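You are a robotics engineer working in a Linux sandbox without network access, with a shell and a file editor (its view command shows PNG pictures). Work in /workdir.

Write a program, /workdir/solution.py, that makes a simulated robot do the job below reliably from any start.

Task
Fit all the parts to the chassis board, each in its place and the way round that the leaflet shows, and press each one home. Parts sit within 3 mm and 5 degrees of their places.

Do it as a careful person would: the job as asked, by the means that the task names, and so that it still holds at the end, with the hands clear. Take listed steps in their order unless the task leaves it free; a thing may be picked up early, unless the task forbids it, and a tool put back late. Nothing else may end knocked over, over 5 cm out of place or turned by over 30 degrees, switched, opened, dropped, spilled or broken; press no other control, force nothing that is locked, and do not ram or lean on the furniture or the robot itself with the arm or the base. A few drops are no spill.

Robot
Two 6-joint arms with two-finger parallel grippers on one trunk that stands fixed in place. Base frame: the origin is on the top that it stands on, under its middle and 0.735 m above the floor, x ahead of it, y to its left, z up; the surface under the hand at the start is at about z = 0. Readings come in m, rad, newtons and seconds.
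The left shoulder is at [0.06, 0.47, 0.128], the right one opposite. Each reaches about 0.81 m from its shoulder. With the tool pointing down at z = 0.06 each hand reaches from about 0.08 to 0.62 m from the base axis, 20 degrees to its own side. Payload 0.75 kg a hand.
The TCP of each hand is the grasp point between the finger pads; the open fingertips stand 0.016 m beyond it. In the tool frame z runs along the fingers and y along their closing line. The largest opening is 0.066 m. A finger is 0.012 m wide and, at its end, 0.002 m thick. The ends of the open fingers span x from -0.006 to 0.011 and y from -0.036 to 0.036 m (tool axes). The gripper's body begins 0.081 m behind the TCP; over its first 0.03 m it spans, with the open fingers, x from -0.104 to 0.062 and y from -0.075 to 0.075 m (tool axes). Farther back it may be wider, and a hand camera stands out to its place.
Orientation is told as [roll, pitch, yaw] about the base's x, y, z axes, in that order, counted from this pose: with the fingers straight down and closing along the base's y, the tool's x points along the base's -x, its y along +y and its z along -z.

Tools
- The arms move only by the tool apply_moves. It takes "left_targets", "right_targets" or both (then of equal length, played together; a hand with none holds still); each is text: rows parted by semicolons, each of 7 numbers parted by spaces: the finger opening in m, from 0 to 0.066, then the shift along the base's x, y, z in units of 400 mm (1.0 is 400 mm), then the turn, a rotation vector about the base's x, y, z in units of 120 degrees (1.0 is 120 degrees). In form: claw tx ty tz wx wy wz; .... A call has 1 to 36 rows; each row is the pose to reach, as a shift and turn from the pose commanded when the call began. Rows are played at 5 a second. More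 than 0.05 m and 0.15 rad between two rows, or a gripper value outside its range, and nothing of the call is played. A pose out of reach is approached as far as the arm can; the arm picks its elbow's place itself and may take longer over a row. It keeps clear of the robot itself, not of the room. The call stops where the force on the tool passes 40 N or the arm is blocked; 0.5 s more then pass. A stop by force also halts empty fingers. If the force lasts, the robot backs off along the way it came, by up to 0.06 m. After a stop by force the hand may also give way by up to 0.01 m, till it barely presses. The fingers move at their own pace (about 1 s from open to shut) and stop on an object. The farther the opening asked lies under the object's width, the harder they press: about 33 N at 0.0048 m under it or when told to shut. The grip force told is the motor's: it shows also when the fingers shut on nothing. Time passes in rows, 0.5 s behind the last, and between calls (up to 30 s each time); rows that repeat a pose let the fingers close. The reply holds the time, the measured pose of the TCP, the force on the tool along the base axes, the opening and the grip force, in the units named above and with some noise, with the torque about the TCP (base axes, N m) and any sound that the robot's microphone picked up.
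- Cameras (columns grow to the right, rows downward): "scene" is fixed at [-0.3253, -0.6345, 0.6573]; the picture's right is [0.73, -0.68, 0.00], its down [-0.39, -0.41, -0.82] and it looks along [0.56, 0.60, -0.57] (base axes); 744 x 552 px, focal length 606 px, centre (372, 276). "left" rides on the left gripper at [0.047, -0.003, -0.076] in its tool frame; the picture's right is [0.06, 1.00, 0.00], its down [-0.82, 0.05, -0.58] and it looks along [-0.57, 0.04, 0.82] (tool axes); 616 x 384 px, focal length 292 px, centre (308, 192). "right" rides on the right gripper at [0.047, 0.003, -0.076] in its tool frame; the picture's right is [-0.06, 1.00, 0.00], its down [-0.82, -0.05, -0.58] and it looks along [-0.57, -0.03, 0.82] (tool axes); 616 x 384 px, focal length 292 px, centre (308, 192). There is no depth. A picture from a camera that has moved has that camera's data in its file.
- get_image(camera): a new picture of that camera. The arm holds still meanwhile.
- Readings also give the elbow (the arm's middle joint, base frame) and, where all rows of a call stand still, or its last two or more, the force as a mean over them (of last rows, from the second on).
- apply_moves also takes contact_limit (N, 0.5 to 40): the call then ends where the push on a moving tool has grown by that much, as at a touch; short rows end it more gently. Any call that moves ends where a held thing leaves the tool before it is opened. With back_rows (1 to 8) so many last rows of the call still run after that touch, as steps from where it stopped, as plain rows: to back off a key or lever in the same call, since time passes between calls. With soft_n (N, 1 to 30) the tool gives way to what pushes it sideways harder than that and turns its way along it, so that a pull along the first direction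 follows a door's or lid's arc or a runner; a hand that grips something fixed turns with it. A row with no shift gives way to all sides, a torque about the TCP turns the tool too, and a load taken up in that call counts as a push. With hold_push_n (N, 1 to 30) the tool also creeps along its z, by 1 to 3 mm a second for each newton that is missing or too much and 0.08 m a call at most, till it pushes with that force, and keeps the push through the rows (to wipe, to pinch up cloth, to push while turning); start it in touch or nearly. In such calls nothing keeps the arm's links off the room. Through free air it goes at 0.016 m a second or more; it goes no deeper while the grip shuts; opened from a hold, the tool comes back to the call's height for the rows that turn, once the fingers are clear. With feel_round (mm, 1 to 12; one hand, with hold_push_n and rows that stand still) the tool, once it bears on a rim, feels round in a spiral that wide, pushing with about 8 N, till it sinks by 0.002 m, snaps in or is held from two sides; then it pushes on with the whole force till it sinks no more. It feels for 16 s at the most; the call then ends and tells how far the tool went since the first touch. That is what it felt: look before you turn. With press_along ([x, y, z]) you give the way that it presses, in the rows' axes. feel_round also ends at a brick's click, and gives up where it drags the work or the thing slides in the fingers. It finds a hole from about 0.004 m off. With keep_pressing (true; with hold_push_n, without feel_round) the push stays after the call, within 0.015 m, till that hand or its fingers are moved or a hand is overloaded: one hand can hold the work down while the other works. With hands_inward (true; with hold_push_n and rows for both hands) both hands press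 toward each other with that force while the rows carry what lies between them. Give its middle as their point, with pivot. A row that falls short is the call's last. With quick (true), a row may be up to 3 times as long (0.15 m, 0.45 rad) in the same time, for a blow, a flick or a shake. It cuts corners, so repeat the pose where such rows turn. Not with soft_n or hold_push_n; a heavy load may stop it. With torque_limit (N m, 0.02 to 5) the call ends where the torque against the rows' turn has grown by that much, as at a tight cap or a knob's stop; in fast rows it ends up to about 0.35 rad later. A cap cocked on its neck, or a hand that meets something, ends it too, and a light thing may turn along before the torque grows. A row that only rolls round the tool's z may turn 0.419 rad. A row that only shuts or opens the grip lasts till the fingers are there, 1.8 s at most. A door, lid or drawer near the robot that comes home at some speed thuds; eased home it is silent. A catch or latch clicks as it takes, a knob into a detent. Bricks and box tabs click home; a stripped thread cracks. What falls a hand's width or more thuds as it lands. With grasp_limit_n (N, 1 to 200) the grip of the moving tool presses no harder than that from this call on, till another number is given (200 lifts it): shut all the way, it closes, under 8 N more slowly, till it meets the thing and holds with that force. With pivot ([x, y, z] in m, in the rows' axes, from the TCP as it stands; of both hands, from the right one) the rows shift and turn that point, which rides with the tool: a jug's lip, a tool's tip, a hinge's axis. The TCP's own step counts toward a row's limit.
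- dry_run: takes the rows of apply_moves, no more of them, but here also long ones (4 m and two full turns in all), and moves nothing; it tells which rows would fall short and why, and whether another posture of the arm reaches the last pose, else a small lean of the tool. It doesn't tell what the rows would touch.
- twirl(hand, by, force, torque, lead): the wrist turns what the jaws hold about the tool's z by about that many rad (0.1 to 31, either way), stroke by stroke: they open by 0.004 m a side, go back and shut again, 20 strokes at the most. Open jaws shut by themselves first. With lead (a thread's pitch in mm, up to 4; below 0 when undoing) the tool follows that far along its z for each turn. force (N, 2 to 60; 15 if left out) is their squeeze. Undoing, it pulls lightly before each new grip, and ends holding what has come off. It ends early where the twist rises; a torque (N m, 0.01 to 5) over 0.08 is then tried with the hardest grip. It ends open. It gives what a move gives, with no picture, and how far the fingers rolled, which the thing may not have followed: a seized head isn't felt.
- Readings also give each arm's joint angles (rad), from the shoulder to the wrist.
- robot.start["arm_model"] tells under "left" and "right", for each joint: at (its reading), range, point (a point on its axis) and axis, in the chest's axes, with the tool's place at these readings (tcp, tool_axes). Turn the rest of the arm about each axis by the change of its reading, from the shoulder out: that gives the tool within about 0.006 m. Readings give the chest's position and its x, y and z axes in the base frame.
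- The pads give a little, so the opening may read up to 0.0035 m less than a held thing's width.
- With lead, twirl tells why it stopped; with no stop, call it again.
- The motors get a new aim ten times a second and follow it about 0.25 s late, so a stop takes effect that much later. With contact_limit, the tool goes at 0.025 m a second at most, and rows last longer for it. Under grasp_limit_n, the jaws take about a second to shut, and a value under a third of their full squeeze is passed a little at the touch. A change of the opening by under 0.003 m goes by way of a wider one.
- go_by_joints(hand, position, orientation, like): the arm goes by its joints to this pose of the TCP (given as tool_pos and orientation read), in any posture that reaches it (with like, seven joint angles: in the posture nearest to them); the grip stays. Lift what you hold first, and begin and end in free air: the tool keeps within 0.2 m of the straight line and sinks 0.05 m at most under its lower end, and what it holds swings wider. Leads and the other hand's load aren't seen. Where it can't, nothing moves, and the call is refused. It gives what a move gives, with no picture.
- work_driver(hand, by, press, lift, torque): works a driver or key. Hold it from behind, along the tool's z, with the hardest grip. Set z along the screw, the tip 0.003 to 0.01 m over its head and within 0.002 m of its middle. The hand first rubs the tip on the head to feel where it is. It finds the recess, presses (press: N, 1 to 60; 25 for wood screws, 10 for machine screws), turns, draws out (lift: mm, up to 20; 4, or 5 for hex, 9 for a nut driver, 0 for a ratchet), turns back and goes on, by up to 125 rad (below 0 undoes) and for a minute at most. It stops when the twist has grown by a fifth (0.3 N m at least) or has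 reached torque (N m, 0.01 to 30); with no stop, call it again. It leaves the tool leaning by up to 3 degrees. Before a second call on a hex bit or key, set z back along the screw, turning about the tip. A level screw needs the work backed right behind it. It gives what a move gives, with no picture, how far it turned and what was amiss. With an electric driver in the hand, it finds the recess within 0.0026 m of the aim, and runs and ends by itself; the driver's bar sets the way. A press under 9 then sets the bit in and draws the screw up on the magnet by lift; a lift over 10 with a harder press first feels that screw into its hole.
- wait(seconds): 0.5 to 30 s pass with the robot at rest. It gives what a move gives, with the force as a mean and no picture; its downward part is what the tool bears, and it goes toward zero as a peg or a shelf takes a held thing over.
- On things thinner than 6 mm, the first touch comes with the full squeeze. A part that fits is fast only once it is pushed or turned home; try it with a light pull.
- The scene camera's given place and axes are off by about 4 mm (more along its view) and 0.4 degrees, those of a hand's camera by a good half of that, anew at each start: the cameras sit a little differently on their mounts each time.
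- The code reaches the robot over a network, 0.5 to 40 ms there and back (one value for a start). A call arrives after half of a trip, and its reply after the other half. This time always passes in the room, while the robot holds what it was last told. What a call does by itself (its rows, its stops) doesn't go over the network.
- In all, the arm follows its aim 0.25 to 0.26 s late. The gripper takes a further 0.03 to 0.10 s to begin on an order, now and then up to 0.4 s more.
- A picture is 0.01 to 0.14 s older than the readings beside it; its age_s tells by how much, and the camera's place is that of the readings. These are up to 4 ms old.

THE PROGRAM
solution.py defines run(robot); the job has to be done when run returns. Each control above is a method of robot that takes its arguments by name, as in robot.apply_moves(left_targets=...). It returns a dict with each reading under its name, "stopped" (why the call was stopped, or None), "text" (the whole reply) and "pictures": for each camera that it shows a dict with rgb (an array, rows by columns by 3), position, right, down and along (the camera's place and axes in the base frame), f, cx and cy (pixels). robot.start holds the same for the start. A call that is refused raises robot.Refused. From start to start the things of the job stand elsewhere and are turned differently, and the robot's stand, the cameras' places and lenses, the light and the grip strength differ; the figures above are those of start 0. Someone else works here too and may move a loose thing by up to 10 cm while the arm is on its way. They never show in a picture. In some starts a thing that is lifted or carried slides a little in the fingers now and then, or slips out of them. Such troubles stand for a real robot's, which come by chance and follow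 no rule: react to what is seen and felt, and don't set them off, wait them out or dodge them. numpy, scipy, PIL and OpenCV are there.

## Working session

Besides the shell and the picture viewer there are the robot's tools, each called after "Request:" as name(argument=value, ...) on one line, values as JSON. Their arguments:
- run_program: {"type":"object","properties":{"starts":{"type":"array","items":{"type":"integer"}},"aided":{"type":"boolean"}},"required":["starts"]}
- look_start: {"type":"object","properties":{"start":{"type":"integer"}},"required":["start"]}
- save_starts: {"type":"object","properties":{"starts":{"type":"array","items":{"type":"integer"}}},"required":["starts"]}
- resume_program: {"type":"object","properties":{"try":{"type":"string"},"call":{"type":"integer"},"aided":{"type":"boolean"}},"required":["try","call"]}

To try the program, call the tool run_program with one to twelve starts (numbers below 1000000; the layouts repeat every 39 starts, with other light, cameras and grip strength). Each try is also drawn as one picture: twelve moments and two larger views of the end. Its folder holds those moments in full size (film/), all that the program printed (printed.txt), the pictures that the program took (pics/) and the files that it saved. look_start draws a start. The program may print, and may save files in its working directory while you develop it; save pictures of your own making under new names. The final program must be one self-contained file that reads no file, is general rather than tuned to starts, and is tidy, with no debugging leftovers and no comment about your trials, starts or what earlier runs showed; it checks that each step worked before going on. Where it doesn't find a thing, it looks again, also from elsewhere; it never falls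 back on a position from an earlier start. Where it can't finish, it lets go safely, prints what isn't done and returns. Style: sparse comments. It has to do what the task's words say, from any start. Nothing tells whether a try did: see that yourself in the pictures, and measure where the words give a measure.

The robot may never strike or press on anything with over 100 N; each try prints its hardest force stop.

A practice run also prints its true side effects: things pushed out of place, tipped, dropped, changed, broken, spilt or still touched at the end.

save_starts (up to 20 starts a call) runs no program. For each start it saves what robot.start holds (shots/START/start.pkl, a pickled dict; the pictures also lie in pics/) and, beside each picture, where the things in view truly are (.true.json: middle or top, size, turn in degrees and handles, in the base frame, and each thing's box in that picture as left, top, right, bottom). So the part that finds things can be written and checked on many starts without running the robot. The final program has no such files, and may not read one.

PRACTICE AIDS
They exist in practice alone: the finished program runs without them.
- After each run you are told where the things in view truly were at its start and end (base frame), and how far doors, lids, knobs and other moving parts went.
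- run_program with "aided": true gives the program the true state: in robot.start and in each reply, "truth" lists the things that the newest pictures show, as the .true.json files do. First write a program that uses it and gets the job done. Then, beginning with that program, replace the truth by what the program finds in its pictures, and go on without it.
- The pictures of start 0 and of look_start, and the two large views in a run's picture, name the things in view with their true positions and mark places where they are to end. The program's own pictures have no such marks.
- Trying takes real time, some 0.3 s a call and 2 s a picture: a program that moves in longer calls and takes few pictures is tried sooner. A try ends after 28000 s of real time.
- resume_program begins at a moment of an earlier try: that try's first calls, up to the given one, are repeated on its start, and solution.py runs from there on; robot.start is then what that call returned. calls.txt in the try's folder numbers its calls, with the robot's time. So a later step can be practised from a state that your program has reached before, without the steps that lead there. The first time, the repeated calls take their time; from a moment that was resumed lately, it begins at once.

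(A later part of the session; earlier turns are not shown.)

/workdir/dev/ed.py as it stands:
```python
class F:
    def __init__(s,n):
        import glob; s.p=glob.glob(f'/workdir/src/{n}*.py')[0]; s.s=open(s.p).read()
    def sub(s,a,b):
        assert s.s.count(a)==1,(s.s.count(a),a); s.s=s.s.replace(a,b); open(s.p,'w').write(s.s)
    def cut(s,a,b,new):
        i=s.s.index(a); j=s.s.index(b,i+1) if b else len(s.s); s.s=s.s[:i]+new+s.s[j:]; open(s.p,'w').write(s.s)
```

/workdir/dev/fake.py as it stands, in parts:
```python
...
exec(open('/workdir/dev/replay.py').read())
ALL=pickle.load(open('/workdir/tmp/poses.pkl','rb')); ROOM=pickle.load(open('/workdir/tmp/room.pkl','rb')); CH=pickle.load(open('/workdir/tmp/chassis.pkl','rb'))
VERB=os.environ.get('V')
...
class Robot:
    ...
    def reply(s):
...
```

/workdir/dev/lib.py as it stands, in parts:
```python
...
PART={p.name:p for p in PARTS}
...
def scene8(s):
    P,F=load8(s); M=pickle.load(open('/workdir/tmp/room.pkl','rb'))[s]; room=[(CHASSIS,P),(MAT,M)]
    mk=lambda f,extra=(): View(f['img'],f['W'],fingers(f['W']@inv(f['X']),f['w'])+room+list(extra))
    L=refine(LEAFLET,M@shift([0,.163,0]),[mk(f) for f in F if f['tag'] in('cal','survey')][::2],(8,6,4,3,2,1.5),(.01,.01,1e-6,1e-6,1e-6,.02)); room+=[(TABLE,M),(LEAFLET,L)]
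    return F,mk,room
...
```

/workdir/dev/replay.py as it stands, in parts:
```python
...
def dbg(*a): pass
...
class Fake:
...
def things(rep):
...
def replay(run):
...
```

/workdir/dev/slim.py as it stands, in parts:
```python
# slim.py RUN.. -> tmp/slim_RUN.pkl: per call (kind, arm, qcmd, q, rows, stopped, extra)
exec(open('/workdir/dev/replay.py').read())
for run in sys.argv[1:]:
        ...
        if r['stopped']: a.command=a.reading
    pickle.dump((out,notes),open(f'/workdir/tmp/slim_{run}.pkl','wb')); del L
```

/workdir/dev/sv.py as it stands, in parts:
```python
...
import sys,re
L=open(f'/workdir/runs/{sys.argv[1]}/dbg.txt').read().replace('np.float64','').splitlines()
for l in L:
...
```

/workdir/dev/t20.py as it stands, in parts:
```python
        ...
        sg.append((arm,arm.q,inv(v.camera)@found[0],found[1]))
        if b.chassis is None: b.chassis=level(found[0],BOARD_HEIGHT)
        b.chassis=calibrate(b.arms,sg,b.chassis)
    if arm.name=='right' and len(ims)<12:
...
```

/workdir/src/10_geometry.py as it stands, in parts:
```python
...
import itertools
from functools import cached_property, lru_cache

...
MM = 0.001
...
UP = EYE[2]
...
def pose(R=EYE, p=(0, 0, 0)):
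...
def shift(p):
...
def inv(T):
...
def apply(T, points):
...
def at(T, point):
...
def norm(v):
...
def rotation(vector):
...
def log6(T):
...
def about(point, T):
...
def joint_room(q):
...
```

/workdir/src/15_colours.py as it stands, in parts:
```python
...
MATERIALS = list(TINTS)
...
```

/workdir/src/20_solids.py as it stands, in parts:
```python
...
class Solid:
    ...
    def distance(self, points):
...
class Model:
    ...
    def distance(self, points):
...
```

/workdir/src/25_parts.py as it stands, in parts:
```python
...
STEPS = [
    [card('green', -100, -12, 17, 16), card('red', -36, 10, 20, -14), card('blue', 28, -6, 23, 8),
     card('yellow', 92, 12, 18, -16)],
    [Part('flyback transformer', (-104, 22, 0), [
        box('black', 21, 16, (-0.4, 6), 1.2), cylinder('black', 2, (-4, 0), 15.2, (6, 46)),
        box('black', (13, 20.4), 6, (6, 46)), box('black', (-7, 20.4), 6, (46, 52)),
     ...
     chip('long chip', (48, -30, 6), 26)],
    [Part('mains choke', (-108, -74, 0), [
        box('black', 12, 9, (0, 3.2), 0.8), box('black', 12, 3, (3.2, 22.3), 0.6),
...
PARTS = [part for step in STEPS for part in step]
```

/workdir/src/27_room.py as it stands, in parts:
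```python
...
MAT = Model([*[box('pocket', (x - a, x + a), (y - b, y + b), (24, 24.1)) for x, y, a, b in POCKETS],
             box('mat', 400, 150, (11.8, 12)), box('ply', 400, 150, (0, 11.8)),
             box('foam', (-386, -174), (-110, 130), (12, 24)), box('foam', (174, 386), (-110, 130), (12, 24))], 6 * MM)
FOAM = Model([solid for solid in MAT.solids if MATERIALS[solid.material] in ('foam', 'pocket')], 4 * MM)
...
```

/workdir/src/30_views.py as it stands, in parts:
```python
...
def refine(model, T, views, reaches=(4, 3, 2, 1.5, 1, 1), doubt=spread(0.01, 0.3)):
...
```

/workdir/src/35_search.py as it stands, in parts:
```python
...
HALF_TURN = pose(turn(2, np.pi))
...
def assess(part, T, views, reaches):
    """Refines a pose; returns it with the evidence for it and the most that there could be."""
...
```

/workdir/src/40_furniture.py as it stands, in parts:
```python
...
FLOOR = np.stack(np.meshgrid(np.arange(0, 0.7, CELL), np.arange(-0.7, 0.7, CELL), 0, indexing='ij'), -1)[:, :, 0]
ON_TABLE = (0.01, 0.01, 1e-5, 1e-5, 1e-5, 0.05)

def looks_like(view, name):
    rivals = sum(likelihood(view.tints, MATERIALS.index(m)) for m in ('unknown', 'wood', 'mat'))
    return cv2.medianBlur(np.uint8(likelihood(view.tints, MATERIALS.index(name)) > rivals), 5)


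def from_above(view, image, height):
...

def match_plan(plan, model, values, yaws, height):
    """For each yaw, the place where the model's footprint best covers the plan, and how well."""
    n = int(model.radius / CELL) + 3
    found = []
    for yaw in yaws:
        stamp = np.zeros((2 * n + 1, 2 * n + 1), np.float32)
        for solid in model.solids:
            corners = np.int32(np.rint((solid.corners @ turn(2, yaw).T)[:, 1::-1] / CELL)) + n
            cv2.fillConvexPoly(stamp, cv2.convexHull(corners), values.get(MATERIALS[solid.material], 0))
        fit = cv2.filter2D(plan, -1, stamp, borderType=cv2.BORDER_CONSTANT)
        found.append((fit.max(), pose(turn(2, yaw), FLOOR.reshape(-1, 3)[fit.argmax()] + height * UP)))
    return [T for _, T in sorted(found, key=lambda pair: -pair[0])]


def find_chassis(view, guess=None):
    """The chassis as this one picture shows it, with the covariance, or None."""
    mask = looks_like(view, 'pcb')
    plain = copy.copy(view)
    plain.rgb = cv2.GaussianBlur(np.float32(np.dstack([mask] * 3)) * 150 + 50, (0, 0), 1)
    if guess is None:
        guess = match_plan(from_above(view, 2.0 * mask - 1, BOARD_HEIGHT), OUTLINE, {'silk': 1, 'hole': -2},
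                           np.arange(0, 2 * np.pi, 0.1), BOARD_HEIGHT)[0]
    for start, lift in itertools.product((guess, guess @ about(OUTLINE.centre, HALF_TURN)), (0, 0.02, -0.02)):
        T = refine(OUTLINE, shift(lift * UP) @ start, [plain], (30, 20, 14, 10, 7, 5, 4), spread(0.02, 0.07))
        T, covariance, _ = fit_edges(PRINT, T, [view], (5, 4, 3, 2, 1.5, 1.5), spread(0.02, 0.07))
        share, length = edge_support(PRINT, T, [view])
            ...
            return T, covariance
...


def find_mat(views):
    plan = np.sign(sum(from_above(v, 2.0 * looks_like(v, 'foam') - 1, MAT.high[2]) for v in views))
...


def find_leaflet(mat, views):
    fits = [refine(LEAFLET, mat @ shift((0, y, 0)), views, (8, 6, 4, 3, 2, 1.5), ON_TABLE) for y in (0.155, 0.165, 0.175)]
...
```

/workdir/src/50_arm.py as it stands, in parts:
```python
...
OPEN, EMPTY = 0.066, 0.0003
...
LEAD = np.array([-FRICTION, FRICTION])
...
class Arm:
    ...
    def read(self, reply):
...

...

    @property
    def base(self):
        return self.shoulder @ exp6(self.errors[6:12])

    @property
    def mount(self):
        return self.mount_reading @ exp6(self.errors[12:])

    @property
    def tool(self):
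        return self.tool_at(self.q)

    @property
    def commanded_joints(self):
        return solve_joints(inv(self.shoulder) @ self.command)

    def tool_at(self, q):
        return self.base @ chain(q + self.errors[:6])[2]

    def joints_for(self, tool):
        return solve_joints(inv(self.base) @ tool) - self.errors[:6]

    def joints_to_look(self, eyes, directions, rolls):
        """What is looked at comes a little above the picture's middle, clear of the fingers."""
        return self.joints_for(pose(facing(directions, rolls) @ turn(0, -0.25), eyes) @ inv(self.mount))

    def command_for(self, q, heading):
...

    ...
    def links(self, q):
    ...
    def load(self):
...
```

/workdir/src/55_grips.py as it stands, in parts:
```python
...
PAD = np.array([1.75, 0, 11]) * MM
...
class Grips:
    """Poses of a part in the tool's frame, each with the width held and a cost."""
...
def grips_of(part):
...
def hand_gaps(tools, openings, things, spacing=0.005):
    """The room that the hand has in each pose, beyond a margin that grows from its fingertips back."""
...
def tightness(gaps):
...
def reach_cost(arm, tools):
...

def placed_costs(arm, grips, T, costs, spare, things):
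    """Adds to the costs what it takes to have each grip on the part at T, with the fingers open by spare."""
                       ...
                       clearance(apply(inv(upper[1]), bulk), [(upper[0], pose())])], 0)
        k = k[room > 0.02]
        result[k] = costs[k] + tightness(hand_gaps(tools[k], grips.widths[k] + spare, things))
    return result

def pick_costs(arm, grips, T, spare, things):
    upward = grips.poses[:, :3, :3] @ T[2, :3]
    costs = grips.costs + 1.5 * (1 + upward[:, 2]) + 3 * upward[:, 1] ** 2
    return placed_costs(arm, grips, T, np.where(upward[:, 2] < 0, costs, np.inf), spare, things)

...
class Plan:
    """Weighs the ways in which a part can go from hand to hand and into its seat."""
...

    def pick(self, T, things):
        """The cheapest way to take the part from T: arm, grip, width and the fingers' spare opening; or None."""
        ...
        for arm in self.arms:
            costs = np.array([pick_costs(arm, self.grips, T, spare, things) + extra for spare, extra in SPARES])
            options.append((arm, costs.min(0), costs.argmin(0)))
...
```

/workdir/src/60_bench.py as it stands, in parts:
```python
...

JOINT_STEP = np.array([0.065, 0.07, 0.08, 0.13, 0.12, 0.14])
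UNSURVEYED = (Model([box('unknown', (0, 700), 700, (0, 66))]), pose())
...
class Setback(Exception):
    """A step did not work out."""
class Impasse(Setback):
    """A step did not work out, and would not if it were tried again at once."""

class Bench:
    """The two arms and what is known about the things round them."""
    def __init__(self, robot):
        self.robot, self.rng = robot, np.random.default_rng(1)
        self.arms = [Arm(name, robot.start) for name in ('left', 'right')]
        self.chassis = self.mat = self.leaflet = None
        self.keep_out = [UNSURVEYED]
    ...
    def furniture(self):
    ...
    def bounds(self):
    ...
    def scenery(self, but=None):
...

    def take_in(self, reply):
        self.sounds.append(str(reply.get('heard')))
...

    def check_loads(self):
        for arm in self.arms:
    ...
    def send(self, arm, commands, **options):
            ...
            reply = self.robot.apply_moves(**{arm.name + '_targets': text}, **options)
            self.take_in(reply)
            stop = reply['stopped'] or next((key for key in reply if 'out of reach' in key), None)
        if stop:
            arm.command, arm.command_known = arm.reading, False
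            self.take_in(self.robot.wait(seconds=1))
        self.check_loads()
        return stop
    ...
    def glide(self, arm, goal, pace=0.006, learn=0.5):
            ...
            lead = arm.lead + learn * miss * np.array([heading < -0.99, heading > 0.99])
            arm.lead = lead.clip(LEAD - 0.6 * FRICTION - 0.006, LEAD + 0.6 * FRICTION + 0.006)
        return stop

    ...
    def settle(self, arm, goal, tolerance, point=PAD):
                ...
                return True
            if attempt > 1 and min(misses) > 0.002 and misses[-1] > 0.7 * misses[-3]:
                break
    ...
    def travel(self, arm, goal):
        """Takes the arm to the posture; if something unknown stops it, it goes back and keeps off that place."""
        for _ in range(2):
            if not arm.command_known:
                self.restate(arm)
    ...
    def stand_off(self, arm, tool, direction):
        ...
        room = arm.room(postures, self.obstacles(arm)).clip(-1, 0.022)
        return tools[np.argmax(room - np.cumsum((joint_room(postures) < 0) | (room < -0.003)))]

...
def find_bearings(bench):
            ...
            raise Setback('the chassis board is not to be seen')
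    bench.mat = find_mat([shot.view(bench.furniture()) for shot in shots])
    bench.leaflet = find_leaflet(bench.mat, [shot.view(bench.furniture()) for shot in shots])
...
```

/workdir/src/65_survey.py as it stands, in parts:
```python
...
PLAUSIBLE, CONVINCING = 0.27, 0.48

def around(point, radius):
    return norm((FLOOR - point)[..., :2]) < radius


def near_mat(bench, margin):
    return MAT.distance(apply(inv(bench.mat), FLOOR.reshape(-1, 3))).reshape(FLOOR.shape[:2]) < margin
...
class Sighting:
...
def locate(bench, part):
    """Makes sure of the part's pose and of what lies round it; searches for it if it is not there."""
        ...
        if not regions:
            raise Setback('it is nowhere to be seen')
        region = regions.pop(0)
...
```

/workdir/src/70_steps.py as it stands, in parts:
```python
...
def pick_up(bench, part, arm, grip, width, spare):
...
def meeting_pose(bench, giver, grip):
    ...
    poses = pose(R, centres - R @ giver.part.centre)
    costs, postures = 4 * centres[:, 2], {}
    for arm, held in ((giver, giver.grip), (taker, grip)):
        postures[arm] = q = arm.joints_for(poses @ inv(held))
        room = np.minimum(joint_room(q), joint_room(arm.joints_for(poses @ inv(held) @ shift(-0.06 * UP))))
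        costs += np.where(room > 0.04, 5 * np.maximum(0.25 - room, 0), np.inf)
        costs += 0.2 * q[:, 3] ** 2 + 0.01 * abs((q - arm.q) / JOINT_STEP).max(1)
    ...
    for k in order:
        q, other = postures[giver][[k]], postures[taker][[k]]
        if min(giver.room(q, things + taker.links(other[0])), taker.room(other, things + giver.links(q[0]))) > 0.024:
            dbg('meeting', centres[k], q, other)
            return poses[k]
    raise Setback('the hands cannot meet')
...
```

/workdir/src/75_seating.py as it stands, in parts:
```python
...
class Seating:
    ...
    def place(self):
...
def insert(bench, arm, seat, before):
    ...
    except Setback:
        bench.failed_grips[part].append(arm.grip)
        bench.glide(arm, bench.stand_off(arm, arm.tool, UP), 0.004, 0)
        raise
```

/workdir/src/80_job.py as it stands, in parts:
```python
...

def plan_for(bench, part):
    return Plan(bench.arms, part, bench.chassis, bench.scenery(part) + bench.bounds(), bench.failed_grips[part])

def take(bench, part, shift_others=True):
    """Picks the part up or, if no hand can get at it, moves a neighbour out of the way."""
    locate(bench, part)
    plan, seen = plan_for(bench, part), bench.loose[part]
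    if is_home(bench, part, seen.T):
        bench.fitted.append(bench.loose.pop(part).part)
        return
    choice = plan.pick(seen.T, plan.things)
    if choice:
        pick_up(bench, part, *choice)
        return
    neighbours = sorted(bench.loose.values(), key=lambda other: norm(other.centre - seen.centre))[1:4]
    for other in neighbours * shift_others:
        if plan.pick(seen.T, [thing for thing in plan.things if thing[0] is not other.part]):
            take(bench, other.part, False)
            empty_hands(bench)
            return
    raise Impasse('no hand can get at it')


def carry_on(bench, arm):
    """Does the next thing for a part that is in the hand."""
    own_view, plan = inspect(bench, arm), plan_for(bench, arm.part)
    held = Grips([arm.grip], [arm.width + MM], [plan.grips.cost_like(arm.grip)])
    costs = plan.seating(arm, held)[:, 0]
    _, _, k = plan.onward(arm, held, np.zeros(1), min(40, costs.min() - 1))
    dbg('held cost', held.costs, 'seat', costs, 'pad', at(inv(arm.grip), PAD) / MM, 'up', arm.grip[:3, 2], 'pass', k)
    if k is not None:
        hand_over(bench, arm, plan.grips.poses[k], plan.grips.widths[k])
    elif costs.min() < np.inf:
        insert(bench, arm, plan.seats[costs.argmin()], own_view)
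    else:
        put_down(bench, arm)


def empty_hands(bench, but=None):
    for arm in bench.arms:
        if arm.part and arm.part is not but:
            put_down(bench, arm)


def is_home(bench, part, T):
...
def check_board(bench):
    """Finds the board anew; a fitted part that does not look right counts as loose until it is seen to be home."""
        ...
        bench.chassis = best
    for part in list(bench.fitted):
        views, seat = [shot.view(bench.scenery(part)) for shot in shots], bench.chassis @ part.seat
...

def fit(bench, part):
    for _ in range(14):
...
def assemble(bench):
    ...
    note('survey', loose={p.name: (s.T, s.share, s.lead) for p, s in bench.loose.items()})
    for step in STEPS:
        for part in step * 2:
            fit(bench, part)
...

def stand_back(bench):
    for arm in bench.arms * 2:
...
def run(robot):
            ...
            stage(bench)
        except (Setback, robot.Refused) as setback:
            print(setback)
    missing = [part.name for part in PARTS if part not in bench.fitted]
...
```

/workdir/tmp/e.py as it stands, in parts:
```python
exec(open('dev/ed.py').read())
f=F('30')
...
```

```bash
cd /workdir && cp -r src src_015 && cat > /tmp/e1.py <<'E'
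exec(open('dev/ed.py').read())
f=F('40')
f.sub('''def match_plan(plan, model, values, yaws, height):
    """For each yaw, the place where the model's footprint best covers the plan, and how well."""''','''def match_plan(plan, model, values, yaws, height, region=True):
    """The pose within the region at which the model's footprint best covers the plan."""''')
f.sub('''        fit = cv2.filter2D(plan, -1, stamp, borderType=cv2.BORDER_CONSTANT)
''','''        fit = np.where(region, cv2.filter2D(plan, -1, stamp, borderType=cv2.BORDER_CONSTANT), -np.inf)
''')
f.sub("    return [T for _, T in sorted(found, key=lambda pair: -pair[0])]","    return max(found, key=lambda pair: pair[0])[1]")
f.sub("BOARD_HEIGHT)[0]\n","BOARD_HEIGHT)\n")
f.sub('''def looks_like(''','''def around(point, radius):
    return norm((FLOOR - point)[..., :2]) < radius


def looks_like(''')
f.cut('def find_mat(','def find_leaflet','''def find_mat(views, chassis):
    """The mat is known by its two pink foam pads, which have the chassis between them."""
    plan = 0
    for view in views:
        brightness, red, green = np.moveaxis(view.tints, -1, 0)
        pink = cv2.medianBlur(np.uint8((brightness > 4.1) & (abs(red - 0.33) < 0.3) & (green < -0.13)), 5)
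        plan = plan + from_above(view, 2.0 * pink - 1, MAT.high[2])
    yaws = np.arange(-0.3, 0.31, 0.02) - np.pi / 2
    T = match_plan(np.sign(plan), MAT, {'foam': 1}, yaws, 0, around(chassis[:3, 3], 0.15))
    return refine(MAT, T, views, (8, 5, 3, 2, 1.5), ON_TABLE)


''')
F('65').cut('def around(','def near_mat','')
F('65').sub("raise Setback('it is nowhere to be seen')","raise Impasse('it is nowhere to be seen')")
f=F('60')
f.sub("    bench.mat = find_mat([shot.view(bench.furniture()) for shot in shots])","    bench.mat = find_mat([shot.view(bench.furniture()) for shot in shots], bench.chassis)")
f.sub('''class Bench:''','''class Halt(Exception):
    """The work must not go on."""


class Bench:''')
f.sub('''JOINT_STEP =''','''TIME_ALLOWED, KNOCKS_ALLOWED = 5400, 8
JOINT_STEP =''')
f.sub('''        self.robot, self.rng = robot, np.random.default_rng(1)
''','''        self.robot, self.rng = robot, np.random.default_rng(1)
        self.clock, self.halted = 0, False
''')
f.cut('    def take_in(','    def check_loads','''    @property
    def unfastened(self):
        """By ear, how many of the fitted parts have come loose."""
        return len(self.fitted) + sum(heard.count('pop') - heard.count('snap') for heard in self.sounds)

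    def take_in(self, reply):
        self.clock = reply['t'] - self.robot.start['t']
        self.sounds.append(str(reply.get('heard')))
        self.board_in_doubt |= 'pop' in self.sounds[-1] and self.unfastened > 0
        for arm in self.arms:
            arm.read(reply)
        if reply['stopped']:
            self.lose_commands()

    def lose_commands(self):
        """After a stop, and after feeling, both arms are commanded to about where they are."""
        for arm in self.arms:
            arm.command, arm.command_known = arm.reading, False

    def check_limits(self):
        late, knocks = self.clock > TIME_ALLOWED, sum(len(arm.snags) for arm in self.arms)
        if not self.halted and (late or knocks > KNOCKS_ALLOWED):
            self.halted = True
            raise Halt('The job takes too long.' if late else 'The arms keep meeting something unseen.')

''')
f.sub('''            stop = reply['stopped'] or next((key for key in reply if 'out of reach' in key), None)
        if stop:
            arm.command, arm.command_known = arm.reading, False
''','''            stop = reply['stopped'] or next((key for key in reply if 'out of reach' in key), None)
        if stop or options:
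            self.lose_commands()
        if stop:
''')
f.sub('''        self.take_in(reply)
        arm.command, arm.command_known = command, not reply['stopped']
''','''        arm.command, arm.command_known = command, True
        self.take_in(reply)
''')
f.sub("if attempt > 1 and min(misses) > 0.002 and misses[-1] > 0.7 * misses[-3]:","if attempt > 2 and min(misses) > 0.0025 and misses[-1] > 0.8 * misses[-3]:")
f.sub('''        arm.lead = lead
        return False''','''        arm.lead, arm.command_known = (lead + LEAD) / 2, False
        return False''')
f.sub('''        return tools[np.argmax(room - np.cumsum((joint_room(postures) < 0) | (room < -0.003)))]''',
'''        barred = (joint_room(postures) < 0) | (room < np.maximum.accumulate(room).clip(0, 1) - 0.003)
        return tools[np.argmax(room - np.cumsum(barred))]''')
F('75').sub('''        arm.command, arm.command_known = arm.reading, False
''','')
F('75').sub('''        bench.failed_grips[part].append(arm.grip)
''','''        bench.failed_grips[part].append(arm.grip)
        bench.board_in_doubt |= len(bench.failed_grips[part]) % 4 == 3
''')
f=F('70')
f.sub('''    costs, postures = 4 * centres[:, 2], {}
    for arm, held in ((giver, giver.grip), (taker, grip)):
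        postures[arm] = q = arm.joints_for(poses @ inv(held))
        room = np.minimum(joint_room(q), joint_room(arm.joints_for(poses @ inv(held) @ shift(-0.06 * UP))))
''','''    costs, ways = 4 * centres[:, 2], {}
    for arm, held in ((giver, giver.grip), (taker, grip)):
        ways[arm] = arm.joints_for(poses[:, None] @ inv(held) @ shift(np.outer((0, -0.03, -0.06), UP)))
        q, room = ways[arm][:, 0], joint_room(ways[arm]).min(1)
''')
f.sub('''        q, other = postures[giver][[k]], postures[taker][[k]]
        if min(giver.room(q, things + taker.links(other[0])), taker.room(other, things + giver.links(q[0]))) > 0.024:
            dbg('meeting', centres[k], q, other)
''','''        if all(arm.room(ways[arm][k], things + other.links(ways[other][k, 0])).min() > 0.024
               for arm, other in ((giver, taker), (taker, giver))):
            dbg('meeting', centres[k], ways[giver][k, 0], ways[taker][k, 0])
''')
f=F('80')
f.cut('    for part in list(bench.fitted):','def fit(','''    faults = {}
    for part in bench.fitted:
        views, seat = [shot.view(bench.scenery(part)) for shot in shots], bench.chassis @ part.seat
        (T, found, most), twin = (assess(part, start, views, (3, 2, 1.5, 1)) for start in (seat, seat @ HALF_TURN))
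        dbg('check', part.name, log6(about(-part.centre, inv(seat) @ T)) / MM, found / most, twin[1] / most)
        wrong = found < 0.15 * most or (twin[1] > found + 0.05 * most and not part.symmetric)
        faults[part] = wrong + norm(at(T, part.centre) - at(seat, part.centre))
    count = max(bench.unfastened, sum(fault > 1 for fault in faults.values()))
    for part in sorted(faults, key=faults.get, reverse=True)[:count]:
        bench.fitted.remove(part)
        bench.loose[part] = Sighting(part, bench.chassis @ part.seat, CONVINCING, 0)
    bench.board_in_doubt = False


''')
f.cut('    for step in STEPS:\n        for part in step * 2','def stand_back','''    turns = dict.fromkeys(PARTS, 0)
    queue = [(part, turn) for step in STEPS for turn in (0, 1) for part in step] + [(part, 2) for part in PARTS]
    for _ in range(2):
        while part := next((p for p, turn in queue if p not in bench.fitted and turns[p] == turn), None):
            turns[part] += 1
            fit(bench, part)
        check_board(bench)


''')
f.sub("except (Setback, robot.Refused) as setback:\n            print(setback)","except (Setback, Halt, robot.Refused) as reason:\n            print(reason)")
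E
python3 /tmp/e1.py && sed -n '/^def assemble/,/^def stand_back/p' src/80_job.py; python3 --version; cat > dev/scenes.py <<'E'
exec(open('/workdir/dev/replay.py').read())
def scene(run):
    """bench with surveyed parts"""
    s=int(run.split('start')[1]); b=Bench(Fake(pickle.load(open(f'/workdir/shots/{s%39}/start.pkl','rb')))); b.keep_out=[]
    if run.startswith('008'):
        b.chassis=pickle.load(open('/workdir/tmp/chassis.pkl','rb'))[s]; b.mat=pickle.load(open('/workdir/tmp/room.pkl','rb'))[s]; b.leaflet=b.mat@shift([0,.163,0])
        b.all={PART[k]:Sighting(PART[k],T,.6,1) for k,T in pickle.load(open('/workdir/tmp/poses.pkl','rb'))[s].items()}; return b
    b.all={}
    for n,k,d in pickle.load(open(f'/workdir/tmp/slim_{run}.pkl','rb'))[1]:
        if k=='cal':
            for a,x in zip(b.arms,d['e']): a.errors=x
            b.chassis,b.mat,b.leaflet=d['ch'],d['mat'],d['leaflet']
        if k=='survey': b.all={PART[p]:Sighting(PART[p],*v) for p,v in d['loose'].items()}; got=set()
        if k=='pic' and d['tag']=='loc' and (PART[d['part']] not in b.all or d['part']=='mains choke'): b.all[PART[d['part']]]=Sighting(PART[d['part']],d['T'],.6,1)
    return b
def stage(b,part):
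    i=PARTS.index(part); b.fitted=PARTS[:i]; b.loose={p:s for p,s in b.all.items() if p in PARTS[i:]}
E
python3 dev/slim.py 013_start36 013_start14 013_start16 013_start24 014_start14 014_start16 014_start24
cat > dev/t24.py <<'E'
exec(open('/workdir/dev/scenes.py').read())
def nm(m): return getattr(m,'name',None) or next((k for k,v in globals().items() if v is m),MATERIALS[m.solids[0].material])
for run,name in (('015_start4','mains choke'),('015_start25','mains choke'),('013_start36','delay line'),('013_start36','mains choke')):
    b=scene(run); part=PART[name]; stage(b,part); T=b.loose[part].T; plan=plan_for(b,part); g=plan.grips
    print(run,name,at(T,part.centre),'axes',T[:3,:3].T.round(2).tolist(),'final',[int((plan.final[a]<99).sum()) for a in b.arms],[plan.final[a].min().round(1) for a in b.arms])
    for a in b.arms:
        tools=T@inv(g.poses); k=np.flatnonzero((tools[:,2,2]<0)&(reach_cost(a,tools)<99))
        if not len(k): continue
        G=np.array([hand_gaps(tools[k],g.widths[k]+.006,[t]) for t in plan.things]); o=np.argsort(-G.min(0))[:4]
        print('  ',a.name,len(k),'pick',pick_costs(a,g,T,.006,plan.things).min(),[(round(G[:,i].min()*1e3,1),nm(plan.things[G[:,i].argmin()][0]),tools[k[i],:3,2].round(1).tolist(),round(g.widths[k[i]]*1e3)) for i in o])
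E
python3 dev/t24.py 2>&1 | sed 's/np.float64//g'
```

```text
def assemble(bench):
    find_bearings(bench)
    note('cal', e=[a.errors for a in bench.arms], ch=bench.chassis, mat=bench.mat, leaflet=bench.leaflet)
    clear_up(bench, scan(bench, near_mat(bench, 0.12)), PARTS)
    note('survey', loose={p.name: (s.T, s.share, s.lead) for p, s in bench.loose.items()})
    turns = dict.fromkeys(PARTS, 0)
    queue = [(part, turn) for step in STEPS for turn in (0, 1) for part in step] + [(part, 2) for part in PARTS]
    for _ in range(2):
        while part := next((p for p, turn in queue if p not in bench.fitted and turns[p] == turn), None):
            turns[part] += 1
            fit(bench, part)
        check_board(bench)


def stand_back(bench):
Python 3.13.15
015_start4 mains choke [ 0.513 -0.072  0.021] axes [[0.87, 0.49, -0.01], [0.07, -0.12, 0.99], [0.48, -0.86, -0.14]] final [172, 18] [(1.6), (3.2)]
   left 35 pick inf [((-2.7), 'yellow card', [0.3, -0.5, -0.8], 24), ((-2.7), 'blue card', [0.3, -0.5, -0.8], 24), ((-3.2), 'yellow card', [0.3, -0.5, -0.8], 24), ((-4.1), 'yellow card', [0.3, -0.5, -0.8], 24)]
   right 22 pick inf [((-19.5), 'TABLE', [0.9, 0.5, -0.0], 16), ((-19.7), 'TABLE', [0.9, 0.5, -0.0], 16), ((-22.3), 'TABLE', [0.9, 0.5, -0.0], 16), ((-22.4), 'TABLE', [0.9, 0.5, -0.0], 16)]
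015_start25 mains choke [ 0.203 -0.409  0.014] axes [[-0.01, 0.0, -1.0], [0.86, -0.51, -0.01], [-0.51, -0.86, 0.01]] final [98, 158] [(1.8), (1.6)]
   right 258 pick inf [((-4.4), 'robot', [-0.0, 0.0, -1.0], 16), ((-5.2), 'robot', [-0.0, 0.0, -1.0], 16), ((-13.8), 'robot', [-0.0, 0.0, -1.0], 16), ((-13.9), 'robot', [-0.0, 0.0, -1.0], 16)]
013_start36 delay line [0.184 0.423 0.016] axes [[0.54, -0.84, -0.01], [-0.0, 0.01, -1.0], [0.84, 0.54, 0.0]] final [382, 212] [(0.4), (0.7)]
   left 979 pick inf [((-0.2), 'MAT', [-0.3, 0.4, -0.9], 28), ((-0.2), 'MAT', [-0.3, 0.4, -0.9], 28), ((-2.0), 'MAT', [-0.3, 0.4, -0.9], 28), ((-2.0), 'MAT', [-0.3, 0.4, -0.9], 28)]
013_start36 mains choke [ 0.49  -0.268  0.011] axes [[-0.93, -0.36, 0.0], [-0.05, 0.13, -0.99], [0.36, -0.92, -0.14]] final [172, 16] [(1.6), (3.7)]
   right 252 pick 3.8362324573830846 [((0.7), 'MAT', [-0.1, 0.4, -0.9], 24), ((0.6), 'MAT', [-0.1, 0.4, -0.9], 24), ((0.5), 'MAT', [-0.3, 0.7, -0.6], 24), ((0.3), 'MAT', [-0.1, 0.4, -0.9], 24)]
```

```bash
cd /workdir && cat > /tmp/e2.py <<'E'
exec(open('dev/ed.py').read())
f=F('55')
f.sub("def placed_costs(arm, grips, T, costs, spare, things):","def placed_costs(arm, grips, T, costs, spare, things, margin=0.02):")
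f.sub("        k = k[room > 0.02]\n        result[k] = costs[k] + tightness(","        costs[k] += 200 * np.maximum(0.02 - room, 0)\n        k = k[room > margin]\n        result[k] = costs[k] + tightness(")
f.sub("def pick_costs(arm, grips, T, spare, things):","def pick_costs(arm, grips, T, spare, things, margin=0.02):")
f.sub("np.where(upward[:, 2] < 0, costs, np.inf), spare, things)","np.where(upward[:, 2] < 0, costs, np.inf), spare, things, margin)")
f.s+='''
    def pick_askew(self, T, rng):
        """Like pick, for a cramped place: the fingers come askew and turn the part as they shut."""
        square = self.grips[rng.choice(np.flatnonzero(self.grips.poses[:, 2, :3] @ T[2, :3] < -0.2), 20000)]
        turns = rng.uniform(-1, 1, (len(square), 3)) * (0.3, 0.15, 0.6)
        poses = about(PAD, pose(rotation(turns))) @ square.poses
        corners = self.part.corners[ConvexHull(self.part.corners).vertices]
        spans = 2 * abs(poses[:, 1, :3] @ corners.T + poses[:, 1, 3:]).max(1)
        askew = Grips(poses, spans, np.where(spans < OPEN - 0.006, square.costs + turns ** 2 @ (25, 0, 8), np.inf))
        costs = np.array([pick_costs(arm, askew, T, 0.006, self.things, 0.008) for arm in self.arms])
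        i, k = np.unravel_index(costs.argmin(), costs.shape)
        dbg('askew', i, costs[i, k], turns[k], spans[k] / MM, square.widths[k] / MM, (T @ inv(poses[k]))[:3, 2])
        if costs[i, k] == np.inf:
            return None
        return self.arms[i], poses[k], square.widths[k], spans[k] + 0.006 - square.widths[k]
'''
open(f.p,'w').write(f.s)
f=F('80')
f.cut('def take(','def carry_on','''def take(bench, part, shift_others=True):
    """Picks the part up or, if a loose one is in the way of it or of its seat, moves that one."""
    locate(bench, part)
    plan, seen = plan_for(bench, part), bench.loose[part]
    if is_home(bench, part, seen.T):
        bench.fitted.append(bench.loose.pop(part).part)
        return
    choice = plan.pick(seen.T, plan.things)
    if not choice and shift_others:
        ends = np.array([seen.centre, plan.seats[0][:3, 3]])
        for other in sorted(bench.loose.values(), key=lambda other: norm(other.centre - ends).min())[1:4]:
            if plan_for(bench, part, other.part).pick(seen.T, plan_for(bench, part, other.part).things):
                take(bench, other.part, False)
                empty_hands(bench)
                return
    choice = choice or plan.pick_askew(seen.T, bench.rng)
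    if not choice:
        raise Impasse('no hand can get at it')
    pick_up(bench, part, *choice)


def clear_ahead(bench):
    """Moves out those parts that would be walled in by the ones that are fitted before them."""
    def can_pick(part, things):
        T = bench.loose[part].T
        return min(pick_costs(arm, grips_of(part), T, 0.008, things).min() for arm in bench.arms) < np.inf

    bare = bench.furniture() + bench.bounds()
    for k, part in enumerate(PARTS):
        earlier = [(other, bench.chassis @ other.seat) for other in PARTS[:k]]
        for _ in range(3):
            if part not in bench.loose or can_pick(part, bare + earlier) or not can_pick(part, bare):
                break
            with reporting(bench, part):
                dbg('===== ahead', part.name)
                take(bench, part)
                empty_hands(bench)


''')
f.sub("plan_for(bench, part, other.part).pick(seen.T, plan_for(bench, part, other.part).things)","plan_for(bench, part, other.part).pick(seen.T)")
f.sub("plan.pick(seen.T, plan.things)","plan.pick(seen.T)")
f.cut('def plan_for','def take(','''@contextmanager
def reporting(bench, part):
    try:
        yield
    except (Setback, bench.robot.Refused) as setback:
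        print(f'{part.name}: {setback}')
        dbg('SETBACK', setback)


def plan_for(bench, part, without=None):
    things = [(model, T) for model, T in bench.scenery(part) + bench.bounds() if model is not without]
    return Plan(bench.arms, part, bench.chassis, things, bench.failed_grips[part])


''')
f=F('55')
f.sub("def pick(self, T, things):","def pick(self, T):")
f.sub("pick_costs(arm, self.grips, T, spare, things) + extra","pick_costs(arm, self.grips, T, spare, self.things) + extra")
F('10').sub("from functools","from contextlib import contextmanager\nfrom functools")
E
python3 /tmp/e2.py; cat > dev/t24.py <<'E'
exec(open('/workdir/dev/scenes.py').read())
dbg=print
for run,name in (('015_start4','mains choke'),('015_start25','mains choke'),('013_start36','delay line')):
    b=scene(run); part=PART[name]; stage(b,part); T=b.loose[part].T; plan=plan_for(b,part)
    t=time.time(); plan.pick_askew(T,b.rng); plan.pick_askew(T,b.rng); print(time.time()-t)
    print('bare',[pick_costs(a,grips_of(part),T,.008,b.furniture()+b.bounds()).min() for a in b.arms])
E
python3 dev/t24.py; python3 - <<'E'
import pickle
s=pickle.load(open('/workdir/shots/0/start.pkl','rb')); print([j['range'] for j in s['arm_model']['left']['joints']] if 'joints' in s['arm_model']['left'] else s['arm_model']['left'], s['t'])
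E
```

```text
askew 1 1.3897626162501633 [-0.129 -0.129  0.001] 26.777307214609653 24.0 [-0.024  0.293 -0.956]
askew 1 1.5189963728607485 [ 0.135  0.119 -0.134] 29.942132620567083 24.0 [-0.027  0.294 -0.955]
0.6604843139648438
bare [np.float64(1.2940278032740542), np.float64(inf)]
askew 1 4.586743950730666 [ 0.231 -0.087 -0.076] 24.538708265802768 15.911435 [-0.253  0.052 -0.966]
askew 1 4.6053153564719915 [ 0.188 -0.093 -0.131] 25.33846440940422 15.911435 [-0.221  0.031 -0.975]
0.4893684387207031
bare [np.float64(inf), np.float64(inf)]
askew 0 3.69213996007767 [ 0.081 -0.056 -0.341] 46.57072357974703 34.0 [-0.3   -0.077 -0.951]
askew 0 5.300080650862028 [ 0.094 -0.052  0.247] 45.071202742385054 28.0 [-0.224  0.519 -0.825]
0.586411714553833
bare [np.float64(inf), np.float64(inf)]
{'at': [0.89151, 0.21188, 0.0, 1.29748, 0.00052, 1.65387, 0.88593], 'range': [[-3.05433, 3.05433], [-1.81514, 1.22173], [0.0, 0.0], [0.03491, 3.10669], [-3.05433, 3.05433], [-1.8326, 2.19911], [-3.05433, 3.05433]], 'point': [[0.06, 0.47, -0.048], [0.06, 0.47, 0.0], [0.06, 0.47, 0.0], [0.1362, 0.3756, 0.2808], [0.2616, 0.2203, 0.2931], [0.3243, 0.1427, 0.2993], [0.3229, 0.1444, 0.1945]], 'axis': [[0.0, 0.0, -1.0], [0.778, 0.6282, 0.0], [0.0, 0.0, 0.0], [0.778, 0.6282, 0.0], [-0.6271, 0.7765, -0.0615], [0.778, 0.6282, -0.0005], [0.014, -0.0165, 0.9998]], 'slides': [False, False, False, False, False, False, False], 'tcp': [0.3216, 0.146, 0.0996], 'tool_axes': [[-0.9999, 0.0047, 0.0133], [0.0049, 0.9999, 0.0164], [-0.0132, 0.0165, -0.9998]]} 0.0
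```

```bash
cd /workdir
python3 - <<'E'
exec(open('/workdir/dev/ed.py').read())
F('60').sub('''it goes back and keeps off that place."""
''','''it goes back and keeps off that place."""
        self.check_limits()
''')
E
cat > dev/t25.py <<'E'
exec(open('/workdir/dev/scenes.py').read())
runs=['014_start14','014_start16','014_start24','013_start14','013_start16','013_start24','013_start36']+['015_start%d'%s for s in (4,6,10,17,18,22,23,25,28)]+['008_start%d'%s for s in STARTS[1:]]
for run in runs:
    b=scene(run)
    for p,s in b.all.items():
        M=inv(b.mat)@s.T
        if p.pinned and FOAM.distance(apply(M,p.corners)).min()<-.003:
            print(run,p.name,'pins',[(at(M,x.corners.mean(0))/MM).round(1).tolist() for x in p.solids if MATERIALS[x.material]=='pin'],'z',(M[2,3]/MM).round(1),'up',M[:3,2].round(2),'mat y',b.mat[1,3].round(3))
E
python3 dev/t25.py; grep -h -A7 "tip over" runs/013_start{14,16,24}/dbg.txt | cut -c1-140 | grep -v "meeting\|held\|settled\|\] pre" | head -40
```

```text
014_start14 blue capacitor pins [[331.1, 88.9, 23.4], [338.6, 95.5, 23.4]] z 26.2 up [-0.01  0.    1.  ] mat y -0.071
014_start14 relay pins [[198.9, -65.0, 22.5], [208.0, -74.2, 22.3]] z 25.2 up [ 0.   -0.01  1.  ] mat y -0.071
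013_start14 relay pins [[196.0, -91.5, 29.4], [196.1, -91.4, 16.4]] z 22.9 up [-0.76  0.65  0.  ] mat y -0.071
013_start24 brown capacitor pins [[-292.5, 10.4, 20.8], [-299.0, 17.9, 20.8]] z 23.5 up [0.01 0.01 1.  ] mat y -0.019
013_start36 gold heat sink pins [[-221.7, -71.7, 20.3], [-199.7, -72.2, 20.2]] z 23.0 up [ 0.   -0.02  1.  ] mat y 0.082
015_start17 brown capacitor pins [[-215.2, 10.9, 21.1], [-205.2, 11.4, 21.2]] z 23.9 up [-0.   -0.03  1.  ] mat y -0.071
015_start28 silver heat sink pins [[269.0, -72.3, 22.1], [291.0, -72.0, 22.2]] z 24.9 up [-0.  0.  1.] mat y -0.02
008_start5 flyback transformer pins [[-294.8, 9.1, 23.7], [-264.8, 9.2, 23.8]] z 26.5 up [-0.    0.01  1.  ] mat y 0.075
008_start14 blue capacitor pins [[331.1, 88.5, 23.5], [338.5, 95.2, 23.5]] z 26.3 up [-0.  0.  1.] mat y -0.071
008_start14 relay pins [[198.9, -65.0, 21.9], [208.1, -74.2, 21.8]] z 24.6 up [ 0. -0.  1.] mat y -0.071
[209] tip over 16 [np.float64(3.1), np.float64(3.6), np.float64(4.4), np.float64(3.6), np.float64(2.7), np.float64(2.9), np.float64(4.4), np
[212] foam (np.float64(0.8206300493928426), np.float64(1381.1616408091454)) (np.float64(0.4341003709621415), np.float64(691.2785865295214))
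[213]    reply {'stopped': 'stopped in row 18 (right hand): the force on the tool passed its limit at 51 N (the readings are from after the 
[216]    reply {'stopped': 'stopped in row 5 (right hand): the force on the tool passed its limit at 47 N (the readings are from after the s
[217] SETBACK it slipped out of the fingers
[224] LOCATED blue capacitor [ 496.92 -228.74  148.14] up [-0.36 -0.36  0.86] share 0.67 lead 0.29
[224] pick right 1.86 pad [ 1.   -0.2  19.05] spare 14.0
--
[300] tip over 16 [np.float64(3.1), np.float64(3.5), np.float64(3.2), np.float64(2.8), np.float64(2.7), np.float64(3.1), np.float64(4.3), np
[303] foam (np.float64(0.4253235712639555), np.float64(1046.5203852743668)) (np.float64(0.02704917283727992), np.float64(388.1075113365379))
[313] inspect left [-0.66 -0.5   2.3 ] [ -0.82  -3.07 -10.42] share 0.68 lead 1.35 squint [ 1.41 -0.43] rest [1.19 0.32]
[317] hover slid 0.69 0.78 0.86 seat [ 0.11 -0.14 -0.34 -1.25 -2.31  0.19] 0.95 2864.6
[322] peck [0.82 0.07 5.69] 6.1
```

```bash
cd /workdir
cat > /tmp/a.py <<'E'
exec(open('/workdir/dev/scenes.py').read())
for run in ('014_start16','013_start16','014_start24','014_start14'):
    b=scene(run); print(run,len(b.all))
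    for n in ('delay line',):
      if PART[n] in b.all and '16' in run:
        p=PART[n]; s=b.all[p]; M=inv(b.mat)@s.T; print((M[:3,3]/MM).round(1),M[:3,:3].T.round(2).tolist(),s.share,s.lead,[(at(M,x.corners.mean(0))/MM).round(1).tolist() for x in p.solids if MATERIALS[x.material]=='pin'])
E
python3 /tmp/a.py; python3 - <<'E'
import json,glob
for f in glob.glob('/workdir/shots/16/pics/*scene*.true.json'):
    t=json.load(open(f)); t=t['things'] if isinstance(t,dict) else t
    print([x['name'] for x in t]); print([x for x in t if 'delay' in x['name']])
E
grep -n "delay" runs/014_start16/dbg.txt | head -5 | cut -c1-200;  grep -n "LOCATED delay" runs/013_start16/dbg.txt | cut -c1-200
```

```text
014_start16 12
013_start16 6
[-385.3   19.9   51.9] [[0.77, -0.63, 0.0], [-0.63, -0.77, -0.0], [0.0, 0.0, -1.0]] 0.6 1 [[-394.6, 27.5, 54.6], [-376.0, 12.3, 54.7]]
014_start24 10
014_start14 15
['chassis board', 'green module card', 'red module card', 'blue module card', 'yellow module card', 'flyback transformer', 'silver heat sink', 'yellow transformer', 'gold heat sink', 'tuner can', 'large blue capacitor', 'small brown capacitor', 'delay line', 'long chip', 'mains choke', 'fuse carrier']
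[{'name': 'delay line', 'centre': [0.389, 0.415, 0.034], 'size': [0.034, 0.009, 0.034], 'yaw': 50.0, 'tilt': 0, 'foot_top_z': [0.017, 0.051], 'box': [304, 126, 311, 146]}]
29:[128]    sight [('blue capacitor', np.float64(0.31)), ('short chip', np.float64(-0.04)), ('blue card', np.float64(-0.13)), ('fuse carrier', np.float64(-0.14)), ('mains choke', np.float64(-0.14)), (
45:[189]    sight [('short chip', np.float64(0.13)), ('mains choke', np.float64(0.1)), ('yellow transformer', np.float64(0.28)), ('long chip', np.float64(0.08)), ('silver heat sink', np.float64(0.08))
63:[257]    sight [('blue capacitor', np.float64(0.31)), ('short chip', np.float64(-0.01)), ('blue card', np.float64(0.01)), ('thermistor', np.float64(-0.68)), ('delay line', np.float64(-0.67)), ('sil
67:[273]    sight [('short chip', np.float64(0.29)), ('fuse carrier', np.float64(0.14)), ('long chip', np.float64(0.3)), ('thermistor', np.float64(-0.69)), ('delay line', np.float64(-0.45)), ('silver 
125:[414] LOCATED delay line [392.85 415.91  40.59] up [ 0. -0. -1.] share 0.65 lead 1.51
```

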